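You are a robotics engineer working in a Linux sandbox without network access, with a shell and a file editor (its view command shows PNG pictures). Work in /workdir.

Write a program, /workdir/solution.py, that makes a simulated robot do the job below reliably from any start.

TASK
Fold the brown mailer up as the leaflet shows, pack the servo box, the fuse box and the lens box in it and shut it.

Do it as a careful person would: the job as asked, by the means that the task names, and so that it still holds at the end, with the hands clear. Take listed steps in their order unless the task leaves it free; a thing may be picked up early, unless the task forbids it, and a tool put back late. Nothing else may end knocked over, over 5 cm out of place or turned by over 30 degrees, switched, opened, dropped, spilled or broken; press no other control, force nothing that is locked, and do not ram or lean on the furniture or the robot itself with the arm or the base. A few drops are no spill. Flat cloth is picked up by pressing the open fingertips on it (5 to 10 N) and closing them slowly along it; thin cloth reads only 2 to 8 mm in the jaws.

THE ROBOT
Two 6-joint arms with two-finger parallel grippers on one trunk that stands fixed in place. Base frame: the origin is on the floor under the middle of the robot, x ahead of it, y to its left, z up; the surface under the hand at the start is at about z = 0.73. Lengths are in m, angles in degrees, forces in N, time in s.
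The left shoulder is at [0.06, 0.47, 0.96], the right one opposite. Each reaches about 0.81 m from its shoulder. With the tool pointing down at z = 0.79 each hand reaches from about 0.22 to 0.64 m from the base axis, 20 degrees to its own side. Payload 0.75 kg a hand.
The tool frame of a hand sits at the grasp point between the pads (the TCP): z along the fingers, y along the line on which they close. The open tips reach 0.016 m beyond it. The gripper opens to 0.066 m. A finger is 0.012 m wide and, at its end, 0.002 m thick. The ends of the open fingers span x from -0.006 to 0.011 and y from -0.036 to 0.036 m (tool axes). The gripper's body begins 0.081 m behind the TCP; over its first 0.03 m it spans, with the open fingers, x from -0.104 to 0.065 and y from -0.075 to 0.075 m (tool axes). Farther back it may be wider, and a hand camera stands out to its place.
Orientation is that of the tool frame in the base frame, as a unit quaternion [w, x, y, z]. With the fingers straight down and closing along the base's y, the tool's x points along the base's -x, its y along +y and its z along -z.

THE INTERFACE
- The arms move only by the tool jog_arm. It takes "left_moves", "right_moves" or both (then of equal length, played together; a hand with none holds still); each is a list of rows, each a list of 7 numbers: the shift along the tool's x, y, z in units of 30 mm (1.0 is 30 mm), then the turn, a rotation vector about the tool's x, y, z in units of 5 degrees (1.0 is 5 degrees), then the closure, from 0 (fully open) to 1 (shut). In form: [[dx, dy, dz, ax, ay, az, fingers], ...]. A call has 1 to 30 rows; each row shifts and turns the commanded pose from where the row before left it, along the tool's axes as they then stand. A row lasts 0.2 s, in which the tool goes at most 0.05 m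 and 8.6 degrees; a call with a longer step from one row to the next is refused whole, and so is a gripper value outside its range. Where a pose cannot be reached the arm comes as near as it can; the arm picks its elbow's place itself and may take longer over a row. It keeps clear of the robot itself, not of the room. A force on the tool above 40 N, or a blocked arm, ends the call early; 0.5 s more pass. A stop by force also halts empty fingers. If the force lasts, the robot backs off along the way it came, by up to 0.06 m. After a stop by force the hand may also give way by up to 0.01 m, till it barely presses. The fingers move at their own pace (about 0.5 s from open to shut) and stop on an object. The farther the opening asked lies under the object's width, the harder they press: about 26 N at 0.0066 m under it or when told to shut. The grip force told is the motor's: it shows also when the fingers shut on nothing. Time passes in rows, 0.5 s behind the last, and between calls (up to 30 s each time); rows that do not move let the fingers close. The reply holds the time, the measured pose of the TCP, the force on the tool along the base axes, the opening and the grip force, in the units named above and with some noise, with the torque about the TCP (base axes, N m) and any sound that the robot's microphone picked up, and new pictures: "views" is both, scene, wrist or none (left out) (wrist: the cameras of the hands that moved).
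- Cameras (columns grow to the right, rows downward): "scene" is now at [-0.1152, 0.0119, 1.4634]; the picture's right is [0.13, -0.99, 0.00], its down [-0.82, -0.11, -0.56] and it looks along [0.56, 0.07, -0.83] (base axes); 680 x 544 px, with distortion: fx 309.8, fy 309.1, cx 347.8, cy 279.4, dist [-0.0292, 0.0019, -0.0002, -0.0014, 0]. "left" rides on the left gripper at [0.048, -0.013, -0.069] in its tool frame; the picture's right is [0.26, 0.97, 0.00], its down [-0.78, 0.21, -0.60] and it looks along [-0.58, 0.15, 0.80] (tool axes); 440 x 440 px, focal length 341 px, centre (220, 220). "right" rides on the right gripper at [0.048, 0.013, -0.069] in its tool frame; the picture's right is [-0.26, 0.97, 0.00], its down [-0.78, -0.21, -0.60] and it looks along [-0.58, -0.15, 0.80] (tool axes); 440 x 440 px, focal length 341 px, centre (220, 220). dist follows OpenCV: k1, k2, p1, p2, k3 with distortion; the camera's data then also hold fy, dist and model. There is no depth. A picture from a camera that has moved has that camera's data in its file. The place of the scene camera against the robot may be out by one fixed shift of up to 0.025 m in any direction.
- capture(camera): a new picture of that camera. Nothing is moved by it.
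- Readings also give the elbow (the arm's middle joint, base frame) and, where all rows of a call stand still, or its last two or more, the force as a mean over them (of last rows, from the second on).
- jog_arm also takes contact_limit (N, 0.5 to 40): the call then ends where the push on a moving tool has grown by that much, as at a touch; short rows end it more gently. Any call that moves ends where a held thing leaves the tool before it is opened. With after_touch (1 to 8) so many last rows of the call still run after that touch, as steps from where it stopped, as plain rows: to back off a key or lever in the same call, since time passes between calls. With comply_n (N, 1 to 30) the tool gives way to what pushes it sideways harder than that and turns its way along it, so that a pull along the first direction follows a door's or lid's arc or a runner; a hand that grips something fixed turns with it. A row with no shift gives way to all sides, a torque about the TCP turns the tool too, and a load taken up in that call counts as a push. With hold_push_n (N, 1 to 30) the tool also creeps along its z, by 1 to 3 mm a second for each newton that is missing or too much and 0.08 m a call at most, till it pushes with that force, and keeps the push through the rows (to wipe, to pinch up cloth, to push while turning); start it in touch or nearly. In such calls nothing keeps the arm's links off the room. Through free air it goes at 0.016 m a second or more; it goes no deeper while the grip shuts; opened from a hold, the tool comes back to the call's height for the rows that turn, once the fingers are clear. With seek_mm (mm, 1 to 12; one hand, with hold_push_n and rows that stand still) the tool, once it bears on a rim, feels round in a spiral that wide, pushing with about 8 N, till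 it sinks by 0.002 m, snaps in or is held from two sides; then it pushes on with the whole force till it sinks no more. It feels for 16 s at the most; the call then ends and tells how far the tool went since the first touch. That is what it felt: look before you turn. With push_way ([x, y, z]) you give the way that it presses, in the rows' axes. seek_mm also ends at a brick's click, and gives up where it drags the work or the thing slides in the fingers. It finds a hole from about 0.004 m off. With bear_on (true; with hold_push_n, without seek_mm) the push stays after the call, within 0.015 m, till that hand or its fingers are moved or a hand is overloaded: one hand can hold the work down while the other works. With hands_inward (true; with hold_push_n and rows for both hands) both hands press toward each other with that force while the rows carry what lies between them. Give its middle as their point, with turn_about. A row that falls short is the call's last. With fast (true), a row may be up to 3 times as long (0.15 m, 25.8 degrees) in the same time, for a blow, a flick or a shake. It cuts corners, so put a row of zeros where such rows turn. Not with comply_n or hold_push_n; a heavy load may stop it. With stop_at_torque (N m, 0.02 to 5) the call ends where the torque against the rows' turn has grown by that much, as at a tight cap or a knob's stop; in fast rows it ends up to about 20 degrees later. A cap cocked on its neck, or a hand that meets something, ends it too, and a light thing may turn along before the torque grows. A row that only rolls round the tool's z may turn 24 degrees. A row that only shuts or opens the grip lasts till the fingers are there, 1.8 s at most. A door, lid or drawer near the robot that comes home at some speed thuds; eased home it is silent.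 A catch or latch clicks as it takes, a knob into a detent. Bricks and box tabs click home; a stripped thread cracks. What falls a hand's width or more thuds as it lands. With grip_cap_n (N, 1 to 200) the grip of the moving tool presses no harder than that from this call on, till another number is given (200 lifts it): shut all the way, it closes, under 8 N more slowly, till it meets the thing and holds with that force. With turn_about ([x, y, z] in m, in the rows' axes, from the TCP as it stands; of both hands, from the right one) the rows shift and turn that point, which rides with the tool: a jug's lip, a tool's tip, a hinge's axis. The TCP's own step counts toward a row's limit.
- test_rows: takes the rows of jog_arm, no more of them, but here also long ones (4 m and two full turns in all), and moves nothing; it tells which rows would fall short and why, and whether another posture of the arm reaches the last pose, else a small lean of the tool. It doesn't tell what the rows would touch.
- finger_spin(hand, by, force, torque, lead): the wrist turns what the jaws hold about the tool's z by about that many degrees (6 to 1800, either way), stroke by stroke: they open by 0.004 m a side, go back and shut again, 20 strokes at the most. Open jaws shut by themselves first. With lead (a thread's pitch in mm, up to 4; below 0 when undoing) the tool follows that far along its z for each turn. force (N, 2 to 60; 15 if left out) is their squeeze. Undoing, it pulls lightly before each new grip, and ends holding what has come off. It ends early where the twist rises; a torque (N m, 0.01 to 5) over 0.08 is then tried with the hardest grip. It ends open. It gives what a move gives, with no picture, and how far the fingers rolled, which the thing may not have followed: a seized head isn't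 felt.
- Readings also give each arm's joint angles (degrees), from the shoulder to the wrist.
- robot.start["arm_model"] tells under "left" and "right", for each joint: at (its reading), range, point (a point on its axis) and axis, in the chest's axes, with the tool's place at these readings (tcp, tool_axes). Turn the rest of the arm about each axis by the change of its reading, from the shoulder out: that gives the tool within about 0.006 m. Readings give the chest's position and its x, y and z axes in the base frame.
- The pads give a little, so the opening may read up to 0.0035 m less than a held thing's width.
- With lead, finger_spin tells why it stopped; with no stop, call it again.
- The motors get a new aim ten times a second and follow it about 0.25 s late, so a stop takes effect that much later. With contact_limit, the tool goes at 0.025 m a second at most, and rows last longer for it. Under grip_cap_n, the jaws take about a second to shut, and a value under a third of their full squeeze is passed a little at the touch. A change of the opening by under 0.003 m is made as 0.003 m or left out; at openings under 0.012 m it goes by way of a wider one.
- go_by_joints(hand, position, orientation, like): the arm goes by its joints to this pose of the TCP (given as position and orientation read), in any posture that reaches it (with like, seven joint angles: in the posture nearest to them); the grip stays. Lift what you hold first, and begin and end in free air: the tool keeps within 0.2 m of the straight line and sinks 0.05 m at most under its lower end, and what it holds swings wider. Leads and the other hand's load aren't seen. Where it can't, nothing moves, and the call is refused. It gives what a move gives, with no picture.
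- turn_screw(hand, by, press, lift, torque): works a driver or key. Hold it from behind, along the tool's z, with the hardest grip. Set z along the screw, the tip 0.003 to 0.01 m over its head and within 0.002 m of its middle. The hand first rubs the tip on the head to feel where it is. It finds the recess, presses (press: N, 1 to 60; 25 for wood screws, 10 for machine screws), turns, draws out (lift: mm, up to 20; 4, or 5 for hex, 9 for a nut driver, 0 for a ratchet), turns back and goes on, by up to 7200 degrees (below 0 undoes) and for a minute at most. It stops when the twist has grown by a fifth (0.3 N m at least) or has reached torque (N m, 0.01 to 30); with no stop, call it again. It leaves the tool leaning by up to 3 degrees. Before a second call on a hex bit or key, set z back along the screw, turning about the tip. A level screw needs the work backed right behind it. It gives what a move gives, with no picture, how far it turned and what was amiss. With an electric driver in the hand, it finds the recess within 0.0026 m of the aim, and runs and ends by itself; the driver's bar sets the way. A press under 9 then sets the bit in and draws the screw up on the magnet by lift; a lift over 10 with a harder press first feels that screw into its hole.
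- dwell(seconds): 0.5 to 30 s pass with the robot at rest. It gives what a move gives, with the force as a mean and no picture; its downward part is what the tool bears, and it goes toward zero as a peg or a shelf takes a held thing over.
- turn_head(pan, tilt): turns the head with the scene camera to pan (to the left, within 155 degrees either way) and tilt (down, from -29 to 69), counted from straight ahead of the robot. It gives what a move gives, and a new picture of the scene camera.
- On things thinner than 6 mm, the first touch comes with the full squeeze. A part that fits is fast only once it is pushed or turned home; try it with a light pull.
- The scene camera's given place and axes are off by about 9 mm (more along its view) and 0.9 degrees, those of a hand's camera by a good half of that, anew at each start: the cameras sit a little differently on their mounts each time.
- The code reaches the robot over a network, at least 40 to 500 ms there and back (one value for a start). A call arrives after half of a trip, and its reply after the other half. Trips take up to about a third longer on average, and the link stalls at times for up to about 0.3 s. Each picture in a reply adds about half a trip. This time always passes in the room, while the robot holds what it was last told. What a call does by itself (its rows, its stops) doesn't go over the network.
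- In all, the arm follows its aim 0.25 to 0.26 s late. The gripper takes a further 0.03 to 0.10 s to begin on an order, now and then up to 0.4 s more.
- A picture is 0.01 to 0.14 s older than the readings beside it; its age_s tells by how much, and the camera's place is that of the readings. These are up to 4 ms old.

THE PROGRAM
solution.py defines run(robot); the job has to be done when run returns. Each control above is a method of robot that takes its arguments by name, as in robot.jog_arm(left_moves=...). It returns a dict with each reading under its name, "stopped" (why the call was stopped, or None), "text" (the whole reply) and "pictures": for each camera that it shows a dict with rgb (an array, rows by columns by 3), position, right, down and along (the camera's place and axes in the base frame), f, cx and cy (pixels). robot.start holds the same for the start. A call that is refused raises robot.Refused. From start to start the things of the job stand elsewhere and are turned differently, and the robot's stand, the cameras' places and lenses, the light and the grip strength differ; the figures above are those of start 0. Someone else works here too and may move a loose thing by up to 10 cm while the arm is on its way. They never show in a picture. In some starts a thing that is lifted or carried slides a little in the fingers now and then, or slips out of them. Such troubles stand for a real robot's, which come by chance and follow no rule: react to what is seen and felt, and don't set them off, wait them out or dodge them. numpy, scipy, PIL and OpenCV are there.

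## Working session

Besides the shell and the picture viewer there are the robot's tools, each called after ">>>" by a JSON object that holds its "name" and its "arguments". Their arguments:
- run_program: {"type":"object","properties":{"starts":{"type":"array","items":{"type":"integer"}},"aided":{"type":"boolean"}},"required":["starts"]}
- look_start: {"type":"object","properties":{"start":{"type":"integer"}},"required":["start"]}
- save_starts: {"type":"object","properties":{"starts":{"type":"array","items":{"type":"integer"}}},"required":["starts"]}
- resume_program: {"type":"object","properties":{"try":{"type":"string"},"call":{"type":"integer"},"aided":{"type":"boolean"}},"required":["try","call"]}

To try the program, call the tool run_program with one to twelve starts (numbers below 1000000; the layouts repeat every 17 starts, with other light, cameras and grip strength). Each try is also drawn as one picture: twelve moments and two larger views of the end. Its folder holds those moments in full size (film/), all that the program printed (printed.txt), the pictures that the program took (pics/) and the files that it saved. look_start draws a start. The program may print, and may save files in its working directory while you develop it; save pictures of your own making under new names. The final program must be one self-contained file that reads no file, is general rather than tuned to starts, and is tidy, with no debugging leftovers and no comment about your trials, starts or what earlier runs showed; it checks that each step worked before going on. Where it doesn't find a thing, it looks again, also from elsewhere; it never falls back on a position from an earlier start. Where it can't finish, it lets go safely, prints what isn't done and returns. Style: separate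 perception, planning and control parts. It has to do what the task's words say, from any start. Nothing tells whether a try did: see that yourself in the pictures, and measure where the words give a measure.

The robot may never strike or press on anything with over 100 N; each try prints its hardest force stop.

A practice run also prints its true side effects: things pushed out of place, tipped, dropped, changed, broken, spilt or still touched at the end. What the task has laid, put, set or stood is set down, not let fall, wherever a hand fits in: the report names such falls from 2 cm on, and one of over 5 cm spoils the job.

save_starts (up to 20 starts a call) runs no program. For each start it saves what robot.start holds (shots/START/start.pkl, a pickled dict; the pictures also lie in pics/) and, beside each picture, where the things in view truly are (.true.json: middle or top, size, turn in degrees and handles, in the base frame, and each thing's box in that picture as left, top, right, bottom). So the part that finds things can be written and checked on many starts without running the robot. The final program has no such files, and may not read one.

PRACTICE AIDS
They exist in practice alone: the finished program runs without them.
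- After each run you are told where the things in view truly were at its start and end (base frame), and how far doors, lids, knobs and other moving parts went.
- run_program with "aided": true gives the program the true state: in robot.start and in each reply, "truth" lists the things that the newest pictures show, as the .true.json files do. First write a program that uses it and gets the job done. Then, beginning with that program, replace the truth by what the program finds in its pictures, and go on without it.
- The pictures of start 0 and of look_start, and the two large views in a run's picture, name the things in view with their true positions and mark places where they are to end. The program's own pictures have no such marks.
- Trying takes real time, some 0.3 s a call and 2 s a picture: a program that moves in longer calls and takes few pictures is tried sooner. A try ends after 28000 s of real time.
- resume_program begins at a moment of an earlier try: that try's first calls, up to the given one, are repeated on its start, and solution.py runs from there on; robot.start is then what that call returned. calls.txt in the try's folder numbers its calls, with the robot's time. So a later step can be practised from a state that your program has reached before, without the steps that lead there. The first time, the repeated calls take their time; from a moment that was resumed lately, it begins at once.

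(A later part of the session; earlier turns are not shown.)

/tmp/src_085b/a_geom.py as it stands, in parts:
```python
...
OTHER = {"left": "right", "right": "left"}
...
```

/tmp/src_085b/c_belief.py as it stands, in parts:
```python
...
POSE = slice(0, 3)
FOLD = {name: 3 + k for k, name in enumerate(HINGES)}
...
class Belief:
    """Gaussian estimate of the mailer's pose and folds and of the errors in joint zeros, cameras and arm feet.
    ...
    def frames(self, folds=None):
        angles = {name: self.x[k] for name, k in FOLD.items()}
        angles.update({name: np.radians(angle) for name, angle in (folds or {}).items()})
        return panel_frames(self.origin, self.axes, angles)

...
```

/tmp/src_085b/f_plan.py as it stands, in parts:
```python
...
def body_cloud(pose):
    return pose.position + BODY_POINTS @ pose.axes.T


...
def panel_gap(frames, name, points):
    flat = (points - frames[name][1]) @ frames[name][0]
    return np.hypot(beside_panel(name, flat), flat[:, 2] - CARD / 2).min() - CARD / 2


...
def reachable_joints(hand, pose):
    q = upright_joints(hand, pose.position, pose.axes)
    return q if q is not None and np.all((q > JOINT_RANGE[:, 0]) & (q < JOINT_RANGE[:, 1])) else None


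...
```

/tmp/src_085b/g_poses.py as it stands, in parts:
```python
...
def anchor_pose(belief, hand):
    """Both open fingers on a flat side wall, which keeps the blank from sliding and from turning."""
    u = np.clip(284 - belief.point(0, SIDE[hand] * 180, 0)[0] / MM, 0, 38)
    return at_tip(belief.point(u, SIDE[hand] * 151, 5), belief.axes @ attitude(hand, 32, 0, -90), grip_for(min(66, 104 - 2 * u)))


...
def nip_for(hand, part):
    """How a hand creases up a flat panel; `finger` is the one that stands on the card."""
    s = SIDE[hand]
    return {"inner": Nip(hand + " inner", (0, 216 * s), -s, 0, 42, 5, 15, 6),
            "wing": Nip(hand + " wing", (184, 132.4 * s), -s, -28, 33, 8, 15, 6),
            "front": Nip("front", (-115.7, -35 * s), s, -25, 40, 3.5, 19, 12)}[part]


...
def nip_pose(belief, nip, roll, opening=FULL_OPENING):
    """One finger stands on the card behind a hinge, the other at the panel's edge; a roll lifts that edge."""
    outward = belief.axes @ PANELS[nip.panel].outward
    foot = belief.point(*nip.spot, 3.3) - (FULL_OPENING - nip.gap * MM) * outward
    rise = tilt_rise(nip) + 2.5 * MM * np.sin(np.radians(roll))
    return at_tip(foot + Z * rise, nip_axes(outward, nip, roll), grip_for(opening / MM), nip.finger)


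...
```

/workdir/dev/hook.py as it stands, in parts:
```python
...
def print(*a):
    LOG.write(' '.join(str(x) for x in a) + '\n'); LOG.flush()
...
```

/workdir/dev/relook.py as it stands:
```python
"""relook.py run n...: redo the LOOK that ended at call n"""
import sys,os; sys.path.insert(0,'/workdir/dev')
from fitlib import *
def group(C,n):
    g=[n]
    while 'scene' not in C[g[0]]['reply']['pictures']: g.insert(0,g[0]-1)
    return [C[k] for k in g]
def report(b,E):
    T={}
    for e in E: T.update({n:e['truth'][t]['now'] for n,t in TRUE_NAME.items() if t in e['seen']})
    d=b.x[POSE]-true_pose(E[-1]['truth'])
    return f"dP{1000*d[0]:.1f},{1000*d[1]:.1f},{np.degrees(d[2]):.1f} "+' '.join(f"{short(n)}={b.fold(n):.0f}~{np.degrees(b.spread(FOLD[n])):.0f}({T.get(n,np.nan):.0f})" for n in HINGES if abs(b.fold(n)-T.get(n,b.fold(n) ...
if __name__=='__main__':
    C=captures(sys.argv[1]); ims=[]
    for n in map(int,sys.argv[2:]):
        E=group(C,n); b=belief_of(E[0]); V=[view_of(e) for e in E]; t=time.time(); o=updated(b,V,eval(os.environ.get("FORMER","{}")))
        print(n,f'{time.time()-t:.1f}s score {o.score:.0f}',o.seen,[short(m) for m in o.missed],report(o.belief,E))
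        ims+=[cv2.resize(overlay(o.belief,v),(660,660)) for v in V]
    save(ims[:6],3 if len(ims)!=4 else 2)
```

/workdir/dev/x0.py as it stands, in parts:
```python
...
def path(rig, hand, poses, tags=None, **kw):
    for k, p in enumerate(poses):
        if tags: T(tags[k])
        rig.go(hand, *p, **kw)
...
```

```bash
cd /workdir; export OMP_NUM_THREADS=1; cat dev/lib.py | head -40; cat > /tmp/c1.py <<'E'
import sys; sys.path.insert(0,'/workdir/dev')
from lib import *
for y0,hand in ((-0.068,'right'),(-0.018,'left'),(0.017,'left'),(0.067,'left')):
    b=Belief(); b.x[POSE]=0.38,y0,0; b.x[FOLD['back']]=np.radians(76)
    for tilt in (-25,-13,-8,0):
        out=[]
        for roll in (-3,20,30,40):
            nip=nip_for(hand,'front')._replace(tilt=tilt); p=nip_pose(b,nip,roll); q=reachable_joints(hand,p)
            B=body_cloud(p); fr=b.frames()
            g=min(panel_gap(fr,n,B) for n in ('lid','tuck','back'))
            plate=np.hypot(np.maximum(B[:,0]-0.18,0),np.maximum(B[:,2]-0.83,0)).min()
            oth=cKDTree(body_cloud(anchor_pose(b,OTHER[hand]))).query(B)[0].min()
            out.append(f"r{roll}: {'ok' if q is not None else 'NO'} j5={np.degrees(q[4]) if q is not None else 0:.0f} lid{1000*g:.0f} pl{1000*plate:.0f} o{1000*oth:.0f}")
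        print(y0,tilt,' | '.join(out))
E
python3 /tmp/c1.py
```

```text
import glob,pickle,sys,time,json
def load(extra=()):
    ns={}
    for f in sorted(glob.glob('/workdir/src/[a-y]_*.py'))+list(extra): exec(compile(open(f).read(),f,'exec'),ns)
    return ns
globals().update({k:v for k,v in load().items() if not k.startswith('__')})
np.set_printoptions(precision=3,suppress=True,linewidth=200)
def solve(hand,pose,near=None):
    s=SIDE[hand]
    if near is None:
        near=np.radians([-s*55,0,90,0,60,0]); q=inverse_kinematics(hand,pose.position,pose.axes,near)
        if q is None: return None
        if q[4]<0: q=q+[0,0,0,np.pi,0,np.pi]; q[4]*=-1
        q[3]=wrap(q[3]); q[5]=wrap(q[5]); return q
    return inverse_kinematics(hand,pose.position,pose.axes,near)
def mk(x=0.385,y=0.0,yaw=0,**f):
    b=Belief(); b.x[:3]=x,y,np.radians(yaw)
    for n,a in f.items():
        for m in HINGES:
            if ''.join(w[0] for w in m.split())==n: b.x[FOLD[m]]=np.radians(a)
    return b
def gaps(b,pose,folds=None,touch=(),other=None,tipfree=0.0):
    fr=b.frames(folds); F=finger_cloud(pose); B=body_cloud(pose); tipp=pose.position+pose.axes@TIP
    Fs=F[(tipp-F)@pose.axes[:,2]>=tipfree-1e-9][::3]; out={}
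    for n in PANELS:
        out[n]=panel_gap(fr,n,B if n in touch else np.vstack([B,Fs]))
    out['table']=B[:,2].min()-TABLE
    out['plate']=np.hypot(np.maximum(B[:,0]-0.18,0),np.maximum(B[:,2]-0.83,0)).min()
    if other is not None: out['hand']=cKDTree(np.vstack([body_cloud(other),finger_cloud(other)[::8]])).query(np.vstack([B,F[::8]]),distance_upper_bound=0.06)[0].min()
    return out
def worst(g,n=3): return ' '.join(f'{k}={1000*v:.0f}' for k,v in sorted(g.items(),key=lambda kv:kv[1])[:n])
-0.068 -25 r-3: ok j5=19 lid87 pl34 o82 | r20: ok j5=47 lid53 pl70 o67 | r30: ok j5=59 lid35 pl92 o63 | r40: ok j5=71 lid5 pl114 o59
-0.068 -13 r-3: ok j5=33 lid89 pl34 o57 | r20: ok j5=58 lid52 pl75 o35 | r30: ok j5=70 lid34 pl99 o31 | r40: ok j5=82 lid1 pl122 o29
-0.068 -8 r-3: ok j5=40 lid90 pl34 o49 | r20: ok j5=64 lid52 pl77 o22 | r30: ok j5=75 lid34 pl101 o19 | r40: ok j5=87 lid0 pl125 o18
-0.068 0 r-3: ok j5=51 lid91 pl34 o43 | r20: ok j5=74 lid52 pl79 o2 | r30: ok j5=85 lid34 pl103 o2 | r40: ok j5=98 lid1 pl128 o2
-0.018 -25 r-3: ok j5=27 lid87 pl34 o82 | r20: ok j5=53 lid53 pl70 o67 | r30: ok j5=65 lid35 pl92 o63 | r40: ok j5=76 lid5 pl114 o59
-0.018 -13 r-3: ok j5=45 lid89 pl34 o57 | r20: ok j5=69 lid52 pl75 o35 | r30: ok j5=82 lid34 pl99 o32 | r40: NO j5=0 lid1 pl122 o29
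-0.018 -8 r-3: ok j5=53 lid90 pl34 o49 | r20: ok j5=78 lid52 pl77 o22 | r30: NO j5=0 lid34 pl101 o19 | r40: NO j5=0 lid0 pl125 o19
-0.018 0 r-3: ok j5=68 lid91 pl34 o43 | r20: NO j5=0 lid52 pl79 o2 | r30: NO j5=0 lid34 pl103 o2 | r40: NO j5=0 lid1 pl128 o2
0.017 -25 r-3: ok j5=23 lid87 pl34 o82 | r20: ok j5=50 lid53 pl70 o67 | r30: ok j5=62 lid35 pl92 o63 | r40: ok j5=73 lid5 pl114 o59
0.017 -13 r-3: ok j5=40 lid89 pl34 o57 | r20: ok j5=64 lid52 pl75 o35 | r30: ok j5=76 lid34 pl99 o32 | r40: ok j5=88 lid1 pl122 o29
0.017 -8 r-3: ok j5=47 lid90 pl34 o49 | r20: ok j5=71 lid52 pl77 o22 | r30: ok j5=83 lid34 pl101 o19 | r40: NO j5=0 lid0 pl125 o19
0.017 0 r-3: ok j5=60 lid91 pl34 o43 | r20: ok j5=83 lid52 pl79 o2 | r30: NO j5=0 lid34 pl103 o2 | r40: NO j5=0 lid1 pl128 o2
0.067 -25 r-3: ok j5=19 lid87 pl34 o82 | r20: ok j5=48 lid53 pl70 o67 | r30: ok j5=59 lid35 pl92 o63 | r40: ok j5=71 lid5 pl114 o59
0.067 -13 r-3: ok j5=33 lid89 pl34 o57 | r20: ok j5=58 lid52 pl75 o35 | r30: ok j5=70 lid34 pl99 o32 | r40: ok j5=82 lid1 pl122 o29
0.067 -8 r-3: ok j5=40 lid90 pl34 o49 | r20: ok j5=64 lid52 pl77 o22 | r30: ok j5=76 lid34 pl101 o19 | r40: ok j5=87 lid0 pl125 o19
0.067 0 r-3: ok j5=51 lid91 pl34 o43 | r20: ok j5=74 lid52 pl79 o2 | r30: ok j5=85 lid34 pl103 o2 | r40: ok j5=98 lid1 pl128 o2
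```

```bash
cd /workdir; export OMP_NUM_THREADS=1; dev/L 085_start5 750 770 190 | grep -v near; FORMER='{"lid":49,"tuck":60}' python3 dev/relook.py 085_start5 760 | cut -c1-250
```

```text
#750 shut/tuck_in l:-46,-26,78 e-1,4,-4 F-4,8,3 w51.8/0 | M383,-7,-3 f=89 b=89 l=75 t=99 lw=103 lt=79 li=100 rw=103 ro=90 rt=95 ri=85
#751 shut/tuck_in l:-50,-26,53 e-1,4,-3 F1,-0,4 w51.8/0 | M383,-7,-3 f=89 b=90 l=91 t=88 lw=103 lt=79 li=100 rw=103 ro=90 rt=95 ri=85
#752 shut/tuck_in/press l:-51,-25,53 e-2,5,-3 F0,2,4 w52.2/1 | M383,-7,-3 f=89 b=91 l=92 t=88 lw=103 lt=79 li=100 rw=103 ro=90 rt=95 ri=85
#753 shut/tuck_in/press l:-51,-25,52 e-2,5,-3 F2,-2,6 w52.2/1 | M383,-7,-3 f=89 b=91 l=92 t=88 lw=103 lt=79 li=100 rw=103 ro=90 rt=95 ri=85
#754 shut/tuck_in/wait | M383,-7,-3 f=89 b=91 l=92 t=88 lw=103 lt=79 li=100 rw=103 ro=90 rt=95 ri=85
#755 shut/tuck_in/retire l:-60,-16,137 e1,1,4 F4,-10,-2 w51.8/0 | M383,-7,-3 f=89 b=91 l=91 t=88 lw=103 lt=79 li=100 rw=103 ro=90 rt=95 ri=85
#756 go_home/travel/retire r:1,-144,105 e2,1,-0 F6,3,-4 w29.6/0 | M382,-8,-4 f=89 b=91 l=91 t=88 lw=103 lt=79 li=100 rw=103 ro=90 rt=95 ri=85
#757 shut/go_home/travel r:-102,-399,214 e1,0,1 F5,2,1 w65.9/0 | M382,-8,-4 f=89 b=91 l=91 t=88 lw=103 lt=79 li=100 rw=103 ro=90 rt=95 ri=85
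#758 measure/visit_vantage/travel l:52,23,114 e2,2,2 F2,-4,2 w65.9/0 | M382,-8,-4 f=89 b=91 l=91 t=88 lbe=90 lw=103 lo=90 lt=79 li=100 rw=103 rt=95
#760 LOOK shut/measure left 7.9s dP7.2,2.3,0.5 l=55~8(91)! FALSE t=90~4 lfe=90~4 lbe=90~4 lw=90~4(103)! FALSE lt=83~2(79)! li=94~2(100)! rfe=90~3 rbe=90~3 rw=90~4(103)! FALSE rt=87~3(95)! mi
#761 measure/visit_vantage/travel l:5,148,131 e-0,2,1 F8,-5,-2 w65.9/0 | M382,-8,-4 f=89 b=91 l=91 t=88 lbe=90 lw=103 lo=90 lt=79 li=100 rw=103 rt=95
#763 LOOK shut/measure left 4.8s dP6.9,1.8,0.6 t=90~4 lfe=90~4 lbe=90~4 lw=90~4(103)! FALSE li=96~2(100)! rfe=90~3 rbe=90~3 rw=90~4(103)! FALSE rt=85~2(95)! FALSE 
== 763 t=1793 END M382,-8,-4 f=89 b=91 l=91 t=88 lbe=90 lw=103 lo=90 lt=79 li=100 rw=103 rt=95
#764 grip l:6,149,132 e0,2,2 F6,-3,-3 w65.9/0 | M382,-8,-4 f=89 b=91 l=91 t=88 lbe=90 lw=103 lo=90 lt=79 li=100 rw=103 rt=95
#765  l:7,149,142 e1,3,1 F-0,1,-3 w65.9/0 | M382,-8,-4 f=89 b=91 l=91 t=88 lbe=90 lw=103 lo=90 lt=79 li=100 rw=103 rt=95
#766 back_out l:29,172,190 e0,0,-1 F0,0,-4 w65.9/0 | M382,-8,-4 f=89 b=91 l=91 t=88 lbe=90 lw=103 lo=90 lt=79 li=100 rw=103 rt=95
#767 travel l:-143,401,213 e-0,2,-0 F4,-2,1 w65.9/0 | M382,-8,-4 lt=79 rw=103 ro=90 rt=95 ri=85
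#768 jump | M382,-8,-4 lo=90 lt=79 ro=90 rt=95 ri=85
#769 travel r:-99,-402,213 e-1,-2,0 F1,0,-0 w65.9/0 | M382,-8,-4 lo=90 lt=79 ro=90 rt=95 ri=85
#770 jump | M382,-8,-4 lt=79 rw=103 ro=90 rt=95 ri=85
RESULT DONE t=1808 cpu=316 M382,-8,-4 lt=79 rw=103 ro=90 rt=95 ri=85
760 6.8s score 201 {'scene', 'left'} ['t'] dP7.2,2.3,0.5 l=55~8(91) t=90~4(88) lfe=90~4(nan) lbe=90~4(90) lw=90~4(103) lt=83~2(79) li=94~2(100) rw=90~4(103) rt=87~3(95)
```

View /tmp/m.png

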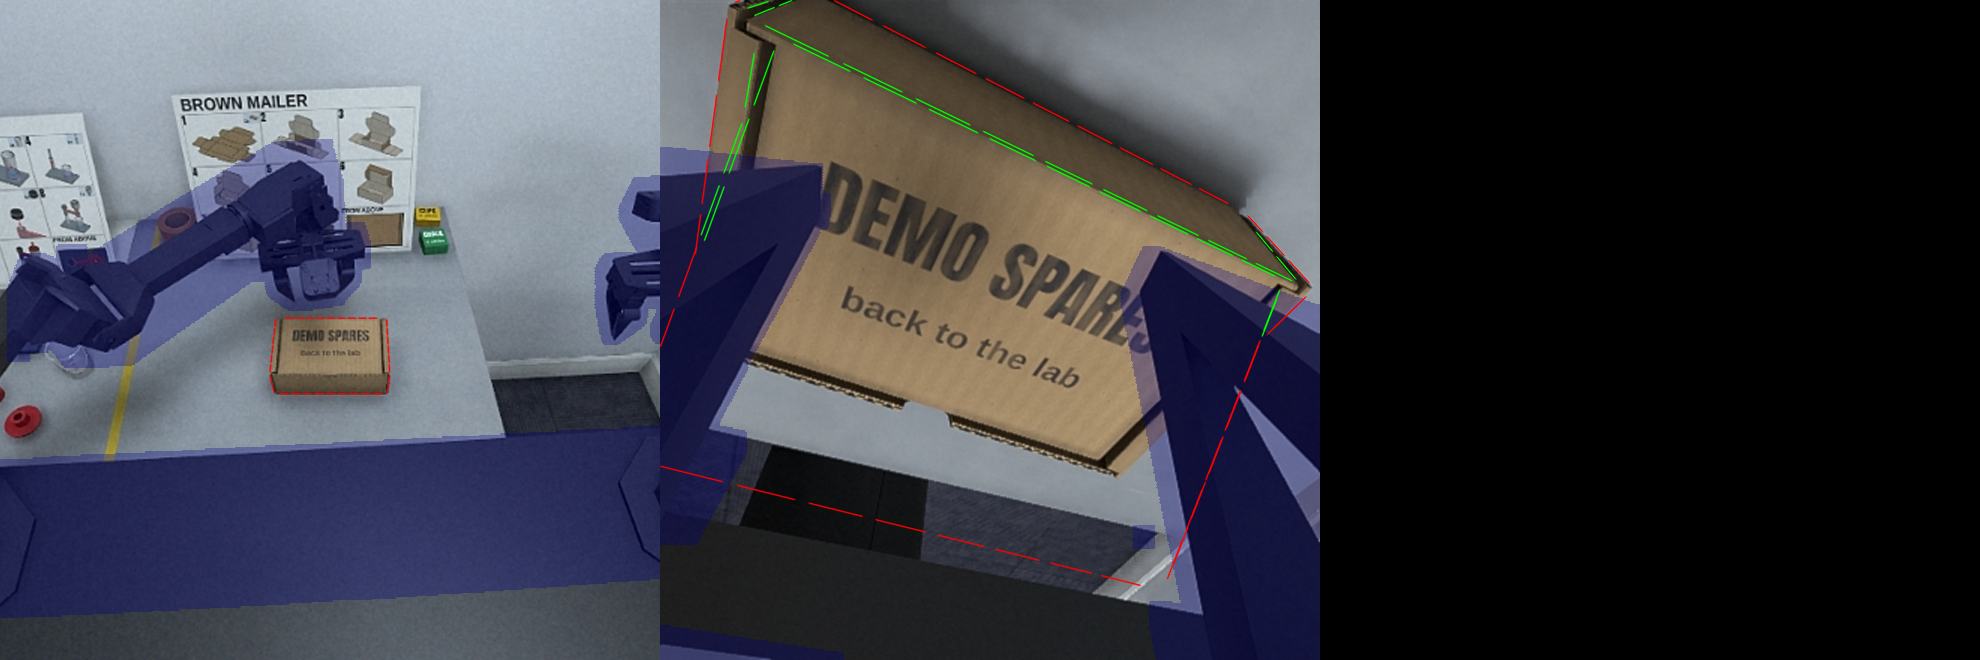

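```bash
cd /workdir; wc -l src/*.py; cat src/n_job.py
```

```text
   165 src/a_geom.py
   119 src/b_model.py
   472 src/c_belief.py
    81 src/d_table.py
   236 src/f_plan.py
   239 src/g_poses.py
   184 src/h_layout.py
   203 src/k_control.py
   367 src/m_skills.py
   515 src/n_job.py
  2581 total


# ----------------------------------------------------------------------------
# The job, step by step
# ----------------------------------------------------------------------------

class Job(Boxes):

    @property
    def lead(self):
        return lead_hand(self.bay)

    @property
    def helper(self):
        return OTHER[self.lead]

    def steps(self):
        return [("find the mailer and calibrate the arms", self.get_bearings),
                ("lay the blank out within reach", self.lay_out),
                ("lift the edges of the side walls", self.lift_side_edges),
                ("raise the back wall", self.raise_back),
                ("raise the front wall", self.raise_front),
                ("turn the ears in", self.turn_ears),
                ("fold and lock the side walls", self.fold_sides),
                ("pack the boxes", self.pack_boxes),
                ("bend the tuck and the wings", self.bend_flaps),
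                ("shut the lid", self.shut_lid)]

    def reach_fold(self, hinge, least, act, tries=3):
        self.ensure(f"fold the {hinge} part", lambda: self.belief.knows(hinge) and self.belief.fold(hinge) >= least, act, tries)

    def get_bearings(self):
        for hand in SIDE:
            self.rig.jump(hand, home(hand))
        for head in (None, (0, 56), (12, 62), (-12, 50)):
            if head:
                self.rig.call("turn_head", pan=head[0], tilt=head[1])
            view = self.view("scene")
            fit = search_mailer(self.belief, view)
            self.bay = survey_bay(fit.belief, view) if trusted(fit) and fit.score > 40 else None
            if self.bay:
                break
        else:
            raise Failure("the mailer and its bay are not to be seen")
        self.belief.adopt(fit.belief)
        self.ensure("calibrate the arms", lambda: all(self.belief.spread(ZEROS[hand])[3:].max() < 0.012 for hand in SIDE),
                    lambda: self.calibrate(CALIBRATION_VIEWS))
        self.bay = survey_bay(self.belief, self.view("scene")) or self.bay

    def calibrate(self, views):
        """Learns the arms' and cameras' errors by looking at the flat blank in many attitudes."""
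        for hand in SIDE:
            for *angles, (u, v), distance in views:
                pose = vantage_near(self.obstacles(hand), self.belief.point(u, SIDE[hand] * v, 0), distance, *angles)
                if pose is not None:
                    with contextlib.suppress(NoWay):
                        self.travel(hand, pose, hold=2)
                        self.look(hand, slip=0)
                        self.belief.adopt(fit_fingers(self.belief, self.last_views[hand]))
            self.go_home(hand)

    def lay_out(self):
        flat, upright = work_places(self.bay)

        def make_room():
            self.make_room(swept_room(self.belief, flat) + work_room(self.bay, flat, FLAT_WORK_ROOM),
                           work_room(self.bay, upright, UPRIGHT_WORK_ROOM))

        def tow():
            make_room()
            self.tow(flat)

        self.ensure("tow the blank", lambda: lies_at(self.belief, flat, 8 * MM, 3), tow, tries=5)
        self.calibrate(WORKING_VIEWS)
        self.belief.end_calibration()
        make_room()

    def nip(self, hand, nip):
        """Spans a low panel with the jaws and rolls the hand over the inner finger, which creases the panel up."""
        rig = self.rig

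        def pose(roll, opening=FULL_OPENING):
            return nip_pose(self.belief, nip, roll, opening)

        def pinching(rolls):
            return [pose(roll, rig.opening(hand))._replace(grip=1.0) for roll in rolls]

        self.approach(hand, lambda: shifted(pose(NIP_LEVEL), 8 * MM * Z), back=0.04)
        with self.folding({nip.panel: (self.belief.fold(nip.panel) + 13, 9)}):
            rig.land(hand, pose(NIP_LEVEL))
            rig.press(hand, nip.push, nip.finger)
            rig.go(hand, pose(NIP_LEVEL, FULL_OPENING - (nip.gap + 3) * MM), hold=1)
            rig.grip(hand, 1.0, hold=3, grip_cap_n=6)
            span = rig.opening(hand)
            rolls = [NIP_LEVEL - 1.5, *np.linspace(NIP_LEVEL, nip.roll, 7)]
            rig.go(hand, *pinching(rolls), step_angle=8.3, hold=2, grip_cap_n=nip.squeeze)
            if rig.opening(hand) > 0.85 * span:
                rig.exert(hand, -Z * nip.push * 0.7, nip.finger)
                rig.go(hand, *pinching(nip.roll - vec(7, 15, 22)), grip_cap_n=6)
                off = shifted(pose(nip.roll - 22), 3 * MM * Z)
            else:
                off = shifted(rig.goal(hand), 8 * MM * Z)._replace(grip=grip_for(rig.opening(hand) / MM + 10))
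            rig.exert(hand, 0)
            rig.go(hand, off, shifted(pose(8), 0.018 * Z), step_angle=5, **FREE_GRIP)
        self.measure(hand, [nip.panel], least=1)

    def lift_edge(self, hand, part, least):
        def act():
            self.go_home(OTHER[hand])
            self.nip(hand, nip_for(hand, part))

        self.reach_fold(nip_for(hand, part).panel, least, act, tries=5)

    def lift_side_edges(self):
        for hand in (self.helper, self.lead):
            self.lift_edge(hand, "inner", 17)

    def raise_back(self):
        hand, wing = self.lead, self.lead + " wing"

        def by_the_wing():
            self.lift_edge(hand, "wing", 13)
            self.anchor(self.helper)
            with self.folding({"back": (48, 15), "lid": (1, 3), "tuck": (0, 2), wing: (15, 8)}):
                self.swing_back_up(hand)
            self.measure(hand, ["back", "lid", wing])

        def by_the_tuck():
            self.anchor(self.helper)
            with self.folding({"back": (80, 6), "lid": (1, 3), "tuck": (0, 3)}):
                self.bend(hand, "back", 146, lambda angle: back_push_pose(self.belief, hand, angle), "tuck", 1.25, 20)
            self.measure(hand, ["back", "lid", "tuck"])

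        self.reach_fold("back", 30, by_the_wing)
        self.reach_fold("back", 76, by_the_tuck)

    def swing_back_up(self, hand):
        """Slides a finger under a wing, grips it, and swings the lid and the back wall up by it."""
        rig = self.rig

        def hold(back, grip=1.0):
            return wing_hold_pose(self.belief, hand, back, grip)

        self.approach(hand, lambda: scoop_pose(self.belief, hand, 145))
        rig.go(hand, scoop_pose(self.belief, hand, 112), hold(0, 0.0), step=0.006)
        rig.go(hand, *(hold(0, grip) for grip in np.linspace(0.1, 0.9, 9)))
        rig.go(hand, hold(0), hold=3, grip_cap_n=14)
        for angles in (np.linspace(8, 102, 12), np.linspace(92, 60, 4)):
            rig.go(hand, *map(hold, angles), step=0.012)
        rig.grip(hand, 0.6, **FREE_GRIP)
        rig.back_out(hand, 0.05)

    def keep_in_place(self, hand):
        """Anchors the mailer with a hand at the place where its walls are folded."""
        place = work_places(self.bay)[1]
        self.ensure("tow the mailer", lambda: lies_at(self.belief, place, 12 * MM, 4), lambda: self.tow(place))
        self.anchor(hand)

    def raise_front(self):
        hand, nip = self.lead, nip_for(self.lead, "front")

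        def lift():
            self.keep_in_place(self.helper)
            self.nip(hand, nip)

        def curl():
            self.keep_in_place(self.helper)
            with self.folding({"front": (80, 8)}):
                self.curl_front(hand, nip)
            self.retire(hand)
            self.measure(hand, ["front"])

        room = work_room(self.bay, work_places(self.bay)[1], UPRIGHT_WORK_ROOM)
        self.go_home(hand)
        self.make_room(room, room)
        self.reach_fold("front", 22, lift, tries=6)
        self.reach_fold("front", 62, curl)

    def curl_front(self, hand, nip):
        """Turns the nipped front wall right over with the outer finger, so that it stays up."""
        rig, inward, finger = self.rig, self.belief.axes @ X, TIP - 0.02 * nip.finger * Y

        def pose(angle):
            return curl_pose(self.belief, nip, start, angle)

        start = self.belief.fold("front")
        self.approach(hand, lambda: shifted(pose(start), -6 * MM * inward))
        rig.exert(hand, 3 * inward, at=finger)
        rig.go(hand, pose(start), hold=1)
        angles = [start] + [angle for angle in (43, 64, 90, 111, 139) if angle > start + 4]
        for first, last in zip(angles, angles[1:]):
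            force = 4 * inward if last <= 90 else 5 * inner_normal(self.belief, "front", {"front": last})
            rig.exert(hand, force, at=finger)
            rig.go(hand, *map(pose, np.linspace(first, last, 4)[1:]), step=0.005)
        rig.wait(10)
        rig.exert(hand, 0)
        rig.go(hand, *map(pose, (125, 110, 95, 80)), shifted(pose(76), -6 * MM * inward), step=0.008)

    def turn_ear(self, hand, wall):
        ear = f"{hand} {wall} ear"

        def act():
            if not self.rig.pressing(OTHER[hand]):
                self.go_home(hand)
                self.keep_in_place(OTHER[hand])
            with self.folding({ear: (88, 8), wall: (66, 5)}):
                self.bend(hand, ear, 150, lambda angle: ear_push_pose(self.belief, hand, wall, angle), ear, 2.0, 10)
            self.measure(hand, [ear, wall])

        self.reach_fold(ear, 80, act)

    def turn_ears(self):
        for hand, wall in itertools.product((self.lead, self.helper), ("back", "front")):
            self.turn_ear(hand, wall)

    def is_locked(self, hand):
        outer, top, inner = map(self.belief.fold, wall_hinges(hand))
        return self.belief.knows(hand + " outer") and abs(outer - 90) < 8 and abs(top + inner - 180) < 14

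    def lies_low(self, hand):
        return self.belief.fold(hand + " outer") < 28

    def fold_sides(self):
        def first_wall():
            if self.lies_low(self.lead):
                self.bear_on(self.helper, lambda: floor_hold_pose(self.belief, self.helper), 14)
                self.lift_wall(self.lead)
            with self.folding({"front": (UPRIGHT, 2), "back": (UPRIGHT, 2)}):
                self.stand_walls(self.helper)
                self.fold_wall(self.lead)

        def second_wall():
            self.clamp(self.lead)
            if self.lies_low(self.helper):
                self.lift_wall(self.helper)
            self.fold_wall(self.helper)

        self.ensure(f"lock the {self.lead} wall", lambda: self.is_locked(self.lead), first_wall, tries=4)
        self.ensure(f"lock the {self.helper} wall", lambda: self.is_locked(self.helper), second_wall, tries=4)
        self.let_go()

    def stand_walls(self, hand):
        """Holds front and back wall upright, and the mailer down, by bearing on the two ears of a side."""
        rig, walls = self.rig, ("front", "back")

        def standing():
            return vec(*map(self.belief.fold, walls))

        def pose(angles):
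            return shifted(ear_span_pose(landed, hand, angles, start), offset)

        self.approach(hand, lambda: shifted(ear_span_pose(self.belief, hand, standing(), standing()), 8 * MM * Z), back=0.01)
        landed, start, offset = self.belief.copy(), standing(), -rig.lag(hand) * (1, 1, 0)
        rig.go(hand, pose(start), step=0.004)
        rig.press(hand, 14)
        asked, change = start, UPRIGHT - start
        for _ in range(4):
            with self.folding({wall: (UPRIGHT, 4) for wall in walls}):
                rig.go(hand, *map(pose, np.linspace(asked, asked + change, 2 + int(np.abs(change).max() / 2))), hold=3)
            self.measure(OTHER[hand], walls, least=1)
            asked, change = asked + change, UPRIGHT - standing()
            if np.abs(change).max() < 2.5:
                return
            if np.abs(change).max() > 9:
                break
        raise Failure("the front and back walls do not stand upright")

    def fold_wall(self, hand):
        """Rolls a half-raised side wall over the ears and presses its tabs home."""
        hinges, clicks = wall_hinges(hand), self.rig.clicks
        self.roll_wall(hand)
        with self.folding({name: (90, 15) for name in hinges}):
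            self.pinch_wall(hand)
            self.lock_wall(hand, clicks + 2)
        self.measure(hand, hinges)
        if not self.is_locked(hand):
            raise Failure("the wall's tabs have not caught")

    def push_wall(self, hand, keys, hold=0):
        """Takes the finger that bears on a side wall through some rows of key values."""
        def pose(at):
            return wall_pose(self.belief, hand, between_keys(keys, at))

        for at in np.arange(0.5, len(keys) - 0.9, 0.5):
            self.rig.exert(hand, between_keys(keys, at)[-1] * pose(at)[1], at=TIP + 0.018 * SIDE[hand] * Y)
            self.rig.go(hand, *(pose(at - less / 8)[0] for less in (3, 2, 1, 0)), step=0.008, hold=hold)

    def lift_wall(self, hand):
        def start():
            return wall_pose(self.belief, hand, lifting_keys(self.belief, hand)[0])[0]

        self.approach(hand, lambda: shifted(start(), 0.02 * SIDE[hand] * self.belief.axes @ Y))
        keys = lifting_keys(self.belief, hand)
        with self.folding(dict(zip(wall_hinges(hand), ((50, 8), (keys[0, 1] + 2, 4), (keys[0, 2] + 5, 6))))):
            self.rig.go(hand, start(), step=0.008)
            self.push_wall(hand, keys)
        self.retire(hand, 0.04)
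        self.measure(hand, wall_hinges(hand), least=1)
        if self.lies_low(hand):
            raise Failure("the wall has not come up")

    def roll_wall(self, hand):
        def start(gap=0):
            pose, normal = wall_pose(self.belief, hand, rolling_keys(self.belief, hand)[0])
            return shifted(pose, -gap * normal)

        self.approach(hand, lambda: start(8 * MM), back=0.04)
        keys = rolling_keys(self.belief, hand)
        ears = {f"{hand} {wall} ear": (90, 2) for wall in ("front", "back")}
        with self.folding({**ears, **dict(zip(wall_hinges(hand), ((80, 10), (70, 15), (80, 15))))}):
            self.rig.land(hand, start())
            self.push_wall(hand, keys, hold=1)

    def pinch_wall(self, hand):
        """Pinches a rolled wall together, which brings its tabs over their slots."""
        def pinch(opening):
            return wall_pinch_pose(self.belief, hand, opening)

        self.rig.exert(hand, 2 * Z)
        self.rig.go(hand, pinch(28), step=0.003)
        self.rig.go(hand, pinch(20)._replace(grip=1.0), hold=2)
        self.rig.go(hand, pinch(9.4)._replace(grip=1.0), step=0.003, hold=3)
        if not 5 * MM < self.rig.opening(hand) < 15 * MM:
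            raise Failure("the wall has not rolled over")
        self.rig.press(hand, 10)

    def lock_wall(self, hand, clicks):
        """Presses a pinched wall down; if its tabs do not bring the count of clicks to `clicks`, also from the top."""
        rig = self.rig
        for force in (18, 28, 8):
            rig.exert(hand, -force * Z)
            rig.go(hand, rig.goal(hand), hold=3)
        rig.exert(hand, 0)
        rig.grip(hand, grip_for(30))
        rig.back_out(hand, 0.07, step=0.015)
        if rig.clicks < clicks:
            rig.go(hand, over_wall_pose(self.belief, hand, 0, 88.5, 76, 4), hold=2)
            rig.land(hand, over_wall_pose(self.belief, hand, 0, 88.5, 64, 4))
            rig.press(hand, 22)
            rig.wait(1)
            rig.press(hand, 0)
            rig.shift(hand, 0.015 * Z)

    def clamp(self, hand):
        """Holds the mailer by a locked side wall."""
        self.approach(hand, lambda: over_wall_pose(self.belief, hand, 10, 89.7, 75, 26), back=0.01)
        self.rig.land(hand, over_wall_pose(self.belief, hand, 10, 89.7, 35, 26), step=0.015)
        self.rig.grip(hand, 1.0, hold=4)
        self.rig.press(hand, 8)

    def pack(self, name):
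        def act():
            plan = best_transfer(self.grasps(name), slot(self.belief, name), self.both_obstacles(without=name), True)
            if plan:
                self.transfer(name, *plan, inside=True)
            else:
                self.park([name], Zones(swept_room(self.belief, self.belief.x[POSE])))

        self.ensure(f"pack the {name} box", lambda: is_packed(self.belief, self.box(name)), act, tries=6)

    def pack_boxes(self):
        self.look(slip=2 * MM)
        for name in SLOTS:
            self.pack(name)

    def hold_inside(self, hand):
        """Holds the mailer down by the packed box on the hand's side."""
        def pose():
            return inside_hold_pose(self.belief, hand, self.boxes["fuse" if hand == "left" else "servo"])

        if not self.rig.pressing(hand):
            self.go_home(OTHER[hand])
            self.travel(hand, shifted(pose(), 8 * MM * Z - 0.085 * pose().axes[:, 2]))
            self.rig.go(hand, shifted(pose(), 8 * MM * Z))
            self.rig.land(hand, pose())
            self.rig.press(hand, 15)

    def leave_inside(self, hand):
        if self.rig.pressing(hand):
            self.rig.exert(hand, 0)
            self.rig.shift(hand, 5 * MM * Z)
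            self.rig.back_out(hand, 0.085)

    def bend_flaps(self):
        def bend(hand, hinge, rest, move):
            def act():
                self.leave_inside(hand)
                self.hold_inside(OTHER[hand])
                with self.folding({hinge: (rest, 15), "lid": (self.belief.fold("lid"), 3)}):
                    move(hand)
                self.measure(hand, [hinge, "lid"])

            self.reach_fold(hinge, 0.82 * rest, act)

        bend(self.helper, "tuck", 60, self.bend_tuck)
        for hand in (self.helper, self.lead):
            bend(hand, hand + " wing", 103, self.bend_wing)
        self.go_home(self.lead)
        self.leave_inside(self.helper)

    def bend_tuck(self, hand):
        rig = self.rig

        def pose(angle, grip=1.0):
            return tuck_hold_pose(self.belief, hand, angle, grip)

        self.approach(hand, lambda: pose(self.belief.fold("tuck"), 0.6))
        rig.grip(hand, 1.0, hold=4, grip_cap_n=14)
        rig.go(hand, *map(pose, np.linspace(self.belief.fold("tuck"), 105, 13)), step_angle=5)
        rig.wait(6)
        rig.go(hand, *map(pose, np.linspace(105, 68, 5)), step_angle=5)
        rig.grip(hand, 0.7, **FREE_GRIP)
        rig.back_out(hand, 0.07)

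    def bend_wing(self, hand):
        """Folds a wing right over and pinches it to the lid, so that it springs back no farther than square."""
        rig, wing = self.rig, hand + " wing"

        def pose(angle):
            return wing_pose(self.belief, hand, angle)

        def normal(angle):
            return inner_normal(self.belief, wing, {wing: angle})

        self.approach(hand, lambda: shifted(pose(self.belief.fold(wing)), -0.01 * normal(self.belief.fold(wing))), 0.04)
        angles = [self.belief.fold(wing)] + [a for a in (30, 60, 90, 115, 140) if a > self.belief.fold(wing) + 5]
        for first, last in zip(angles, angles[1:]):
            force = 3 * normal(last - 10) * ((0.3, 1, 0) if last > 120 else 1)
            rig.exert(hand, force, at=TIP + 0.025 * SIDE[hand] * Y)
            rig.go(hand, *map(pose, np.linspace(first, last, 5)[1:]), step=0.006)
        rig.exert(hand, 0)
        rig.go(hand, pose(160), pose(175)._replace(grip=1.0), hold=4, grip_cap_n=9)
        rig.wait(10)
        rig.go(hand, *map(pose, (160, 140, 120, 100, 80)), step=0.008, **FREE_GRIP)
        rig.back_out(hand, 0.04)

    def hold_wall(self, hand):
        self.bear_on(hand, lambda: wall_hold_pose(self.belief, hand), 18, -SIDE[hand])

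    def shut_lid(self):
        def crease():
            self.hold_wall(self.helper)
            with self.folding({"lid": (49, 10), "tuck": (60, 8)}):
                self.crease_lid(self.lead)
            self.measure(self.lead, ["lid", "tuck"])

        def shut():
            self.reach_fold("lid", 35, crease)
            self.hold_wall(self.helper)
            with self.folding({"lid": (88, 12), "tuck": (90, 4), "left wing": (90, 4), "right wing": (90, 4)}):
                self.tuck_in(self.lead)
            self.go_home(self.helper)
            self.measure(self.lead, ["lid"])

        self.reach_fold("lid", 86, shut)

    def crease_lid(self, hand):
        """Draws the lid forward by the root of its tuck and holds it there till its crease has set."""
        rig = self.rig

        def pose(lid, tuck):
            return crease_pose(self.belief, hand, lid, tuck)

        def short_of_tuck():
            return shifted(pose(self.belief.fold("lid"), self.belief.fold("tuck")), -8 * MM * inner_normal(self.belief, "tuck", {}))

        self.approach(hand, short_of_tuck, back=0.02)
        rig.go(hand, pose(self.belief.fold("lid"), self.belief.fold("tuck")), step=0.004)
        angles = [self.belief.fold("lid")] + [a for a in (12, 25, 40, 55, 68, 78) if a > self.belief.fold("lid") + 3]
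        for first, last in zip(angles, angles[1:]):
            along, _, across = self.belief.frames({"lid": last})["lid"][0].T
            rig.exert(hand, 2.7 * across - 4 * along)
            rig.go(hand, pose((first + last) / 2, 72), pose(last, 72), step=0.008)
        rig.wait(10)
        rig.exert(hand, 0)
        rig.go(hand, pose(65, 65), pose(52, 60), pose(40, 55), step=0.008)
        self.retire(hand, 0.02)

    def tuck_in(self, hand):
        """Squeezes the tuck under the lid, steers it in behind the front wall, and presses the lid down."""
        rig, s = self.rig, SIDE[hand]

        def angles(at):
            keys = [(self.belief.fold("lid"), self.belief.fold("tuck")), (53, 78), (54, 96), (55, 113), (62, 114), (70, 107)]
            return between_keys(keys, at)

        def pose(at):
            return straddle_pose(self.belief, hand, *angles(at))

        self.approach(hand, lambda: shifted(pose(0), 8 * MM * Z), back=0.02)
        for at in np.arange(0.5, 5.1, 0.5):
            folds = dict(zip(("lid", "tuck"), angles(at)))
            rig.exert(hand, min(3, 1 + at) * inner_normal(self.belief, "tuck", folds)
                      + np.interp(at, (0, 3, 5), (0, 1, 2.5)) * inner_normal(self.belief, "lid", folds))
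            rig.go(hand, pose(at - 0.25), pose(at), step=0.005, step_angle=3)
        rig.exert(hand, -3 * Z, at=TIP + 0.025 * s * Y)
        rig.go(hand, lid_press_pose(self.belief, hand, 71, 46, -24), lid_press_pose(self.belief, hand, 72), step_angle=3)
        rig.go(hand, *(lid_press_pose(self.belief, hand, lid) for lid in (78, 84, 91)), step=0.005)
        rig.press(hand, 6, s)
        rig.wait(10)
        self.retire(hand)


def run(robot):
    job = Job(robot)
    steps = job.steps()
    try:
        while steps:
            steps[0][1]()
            steps.pop(0)
        print("The mailer is folded, packed and shut.")
    except Failure as failure:
        print(f"Stopped: {failure}. Not done: {'; '.join(name for name, _ in steps)}.")
    with contextlib.suppress(Failure):
        job.let_go()
```

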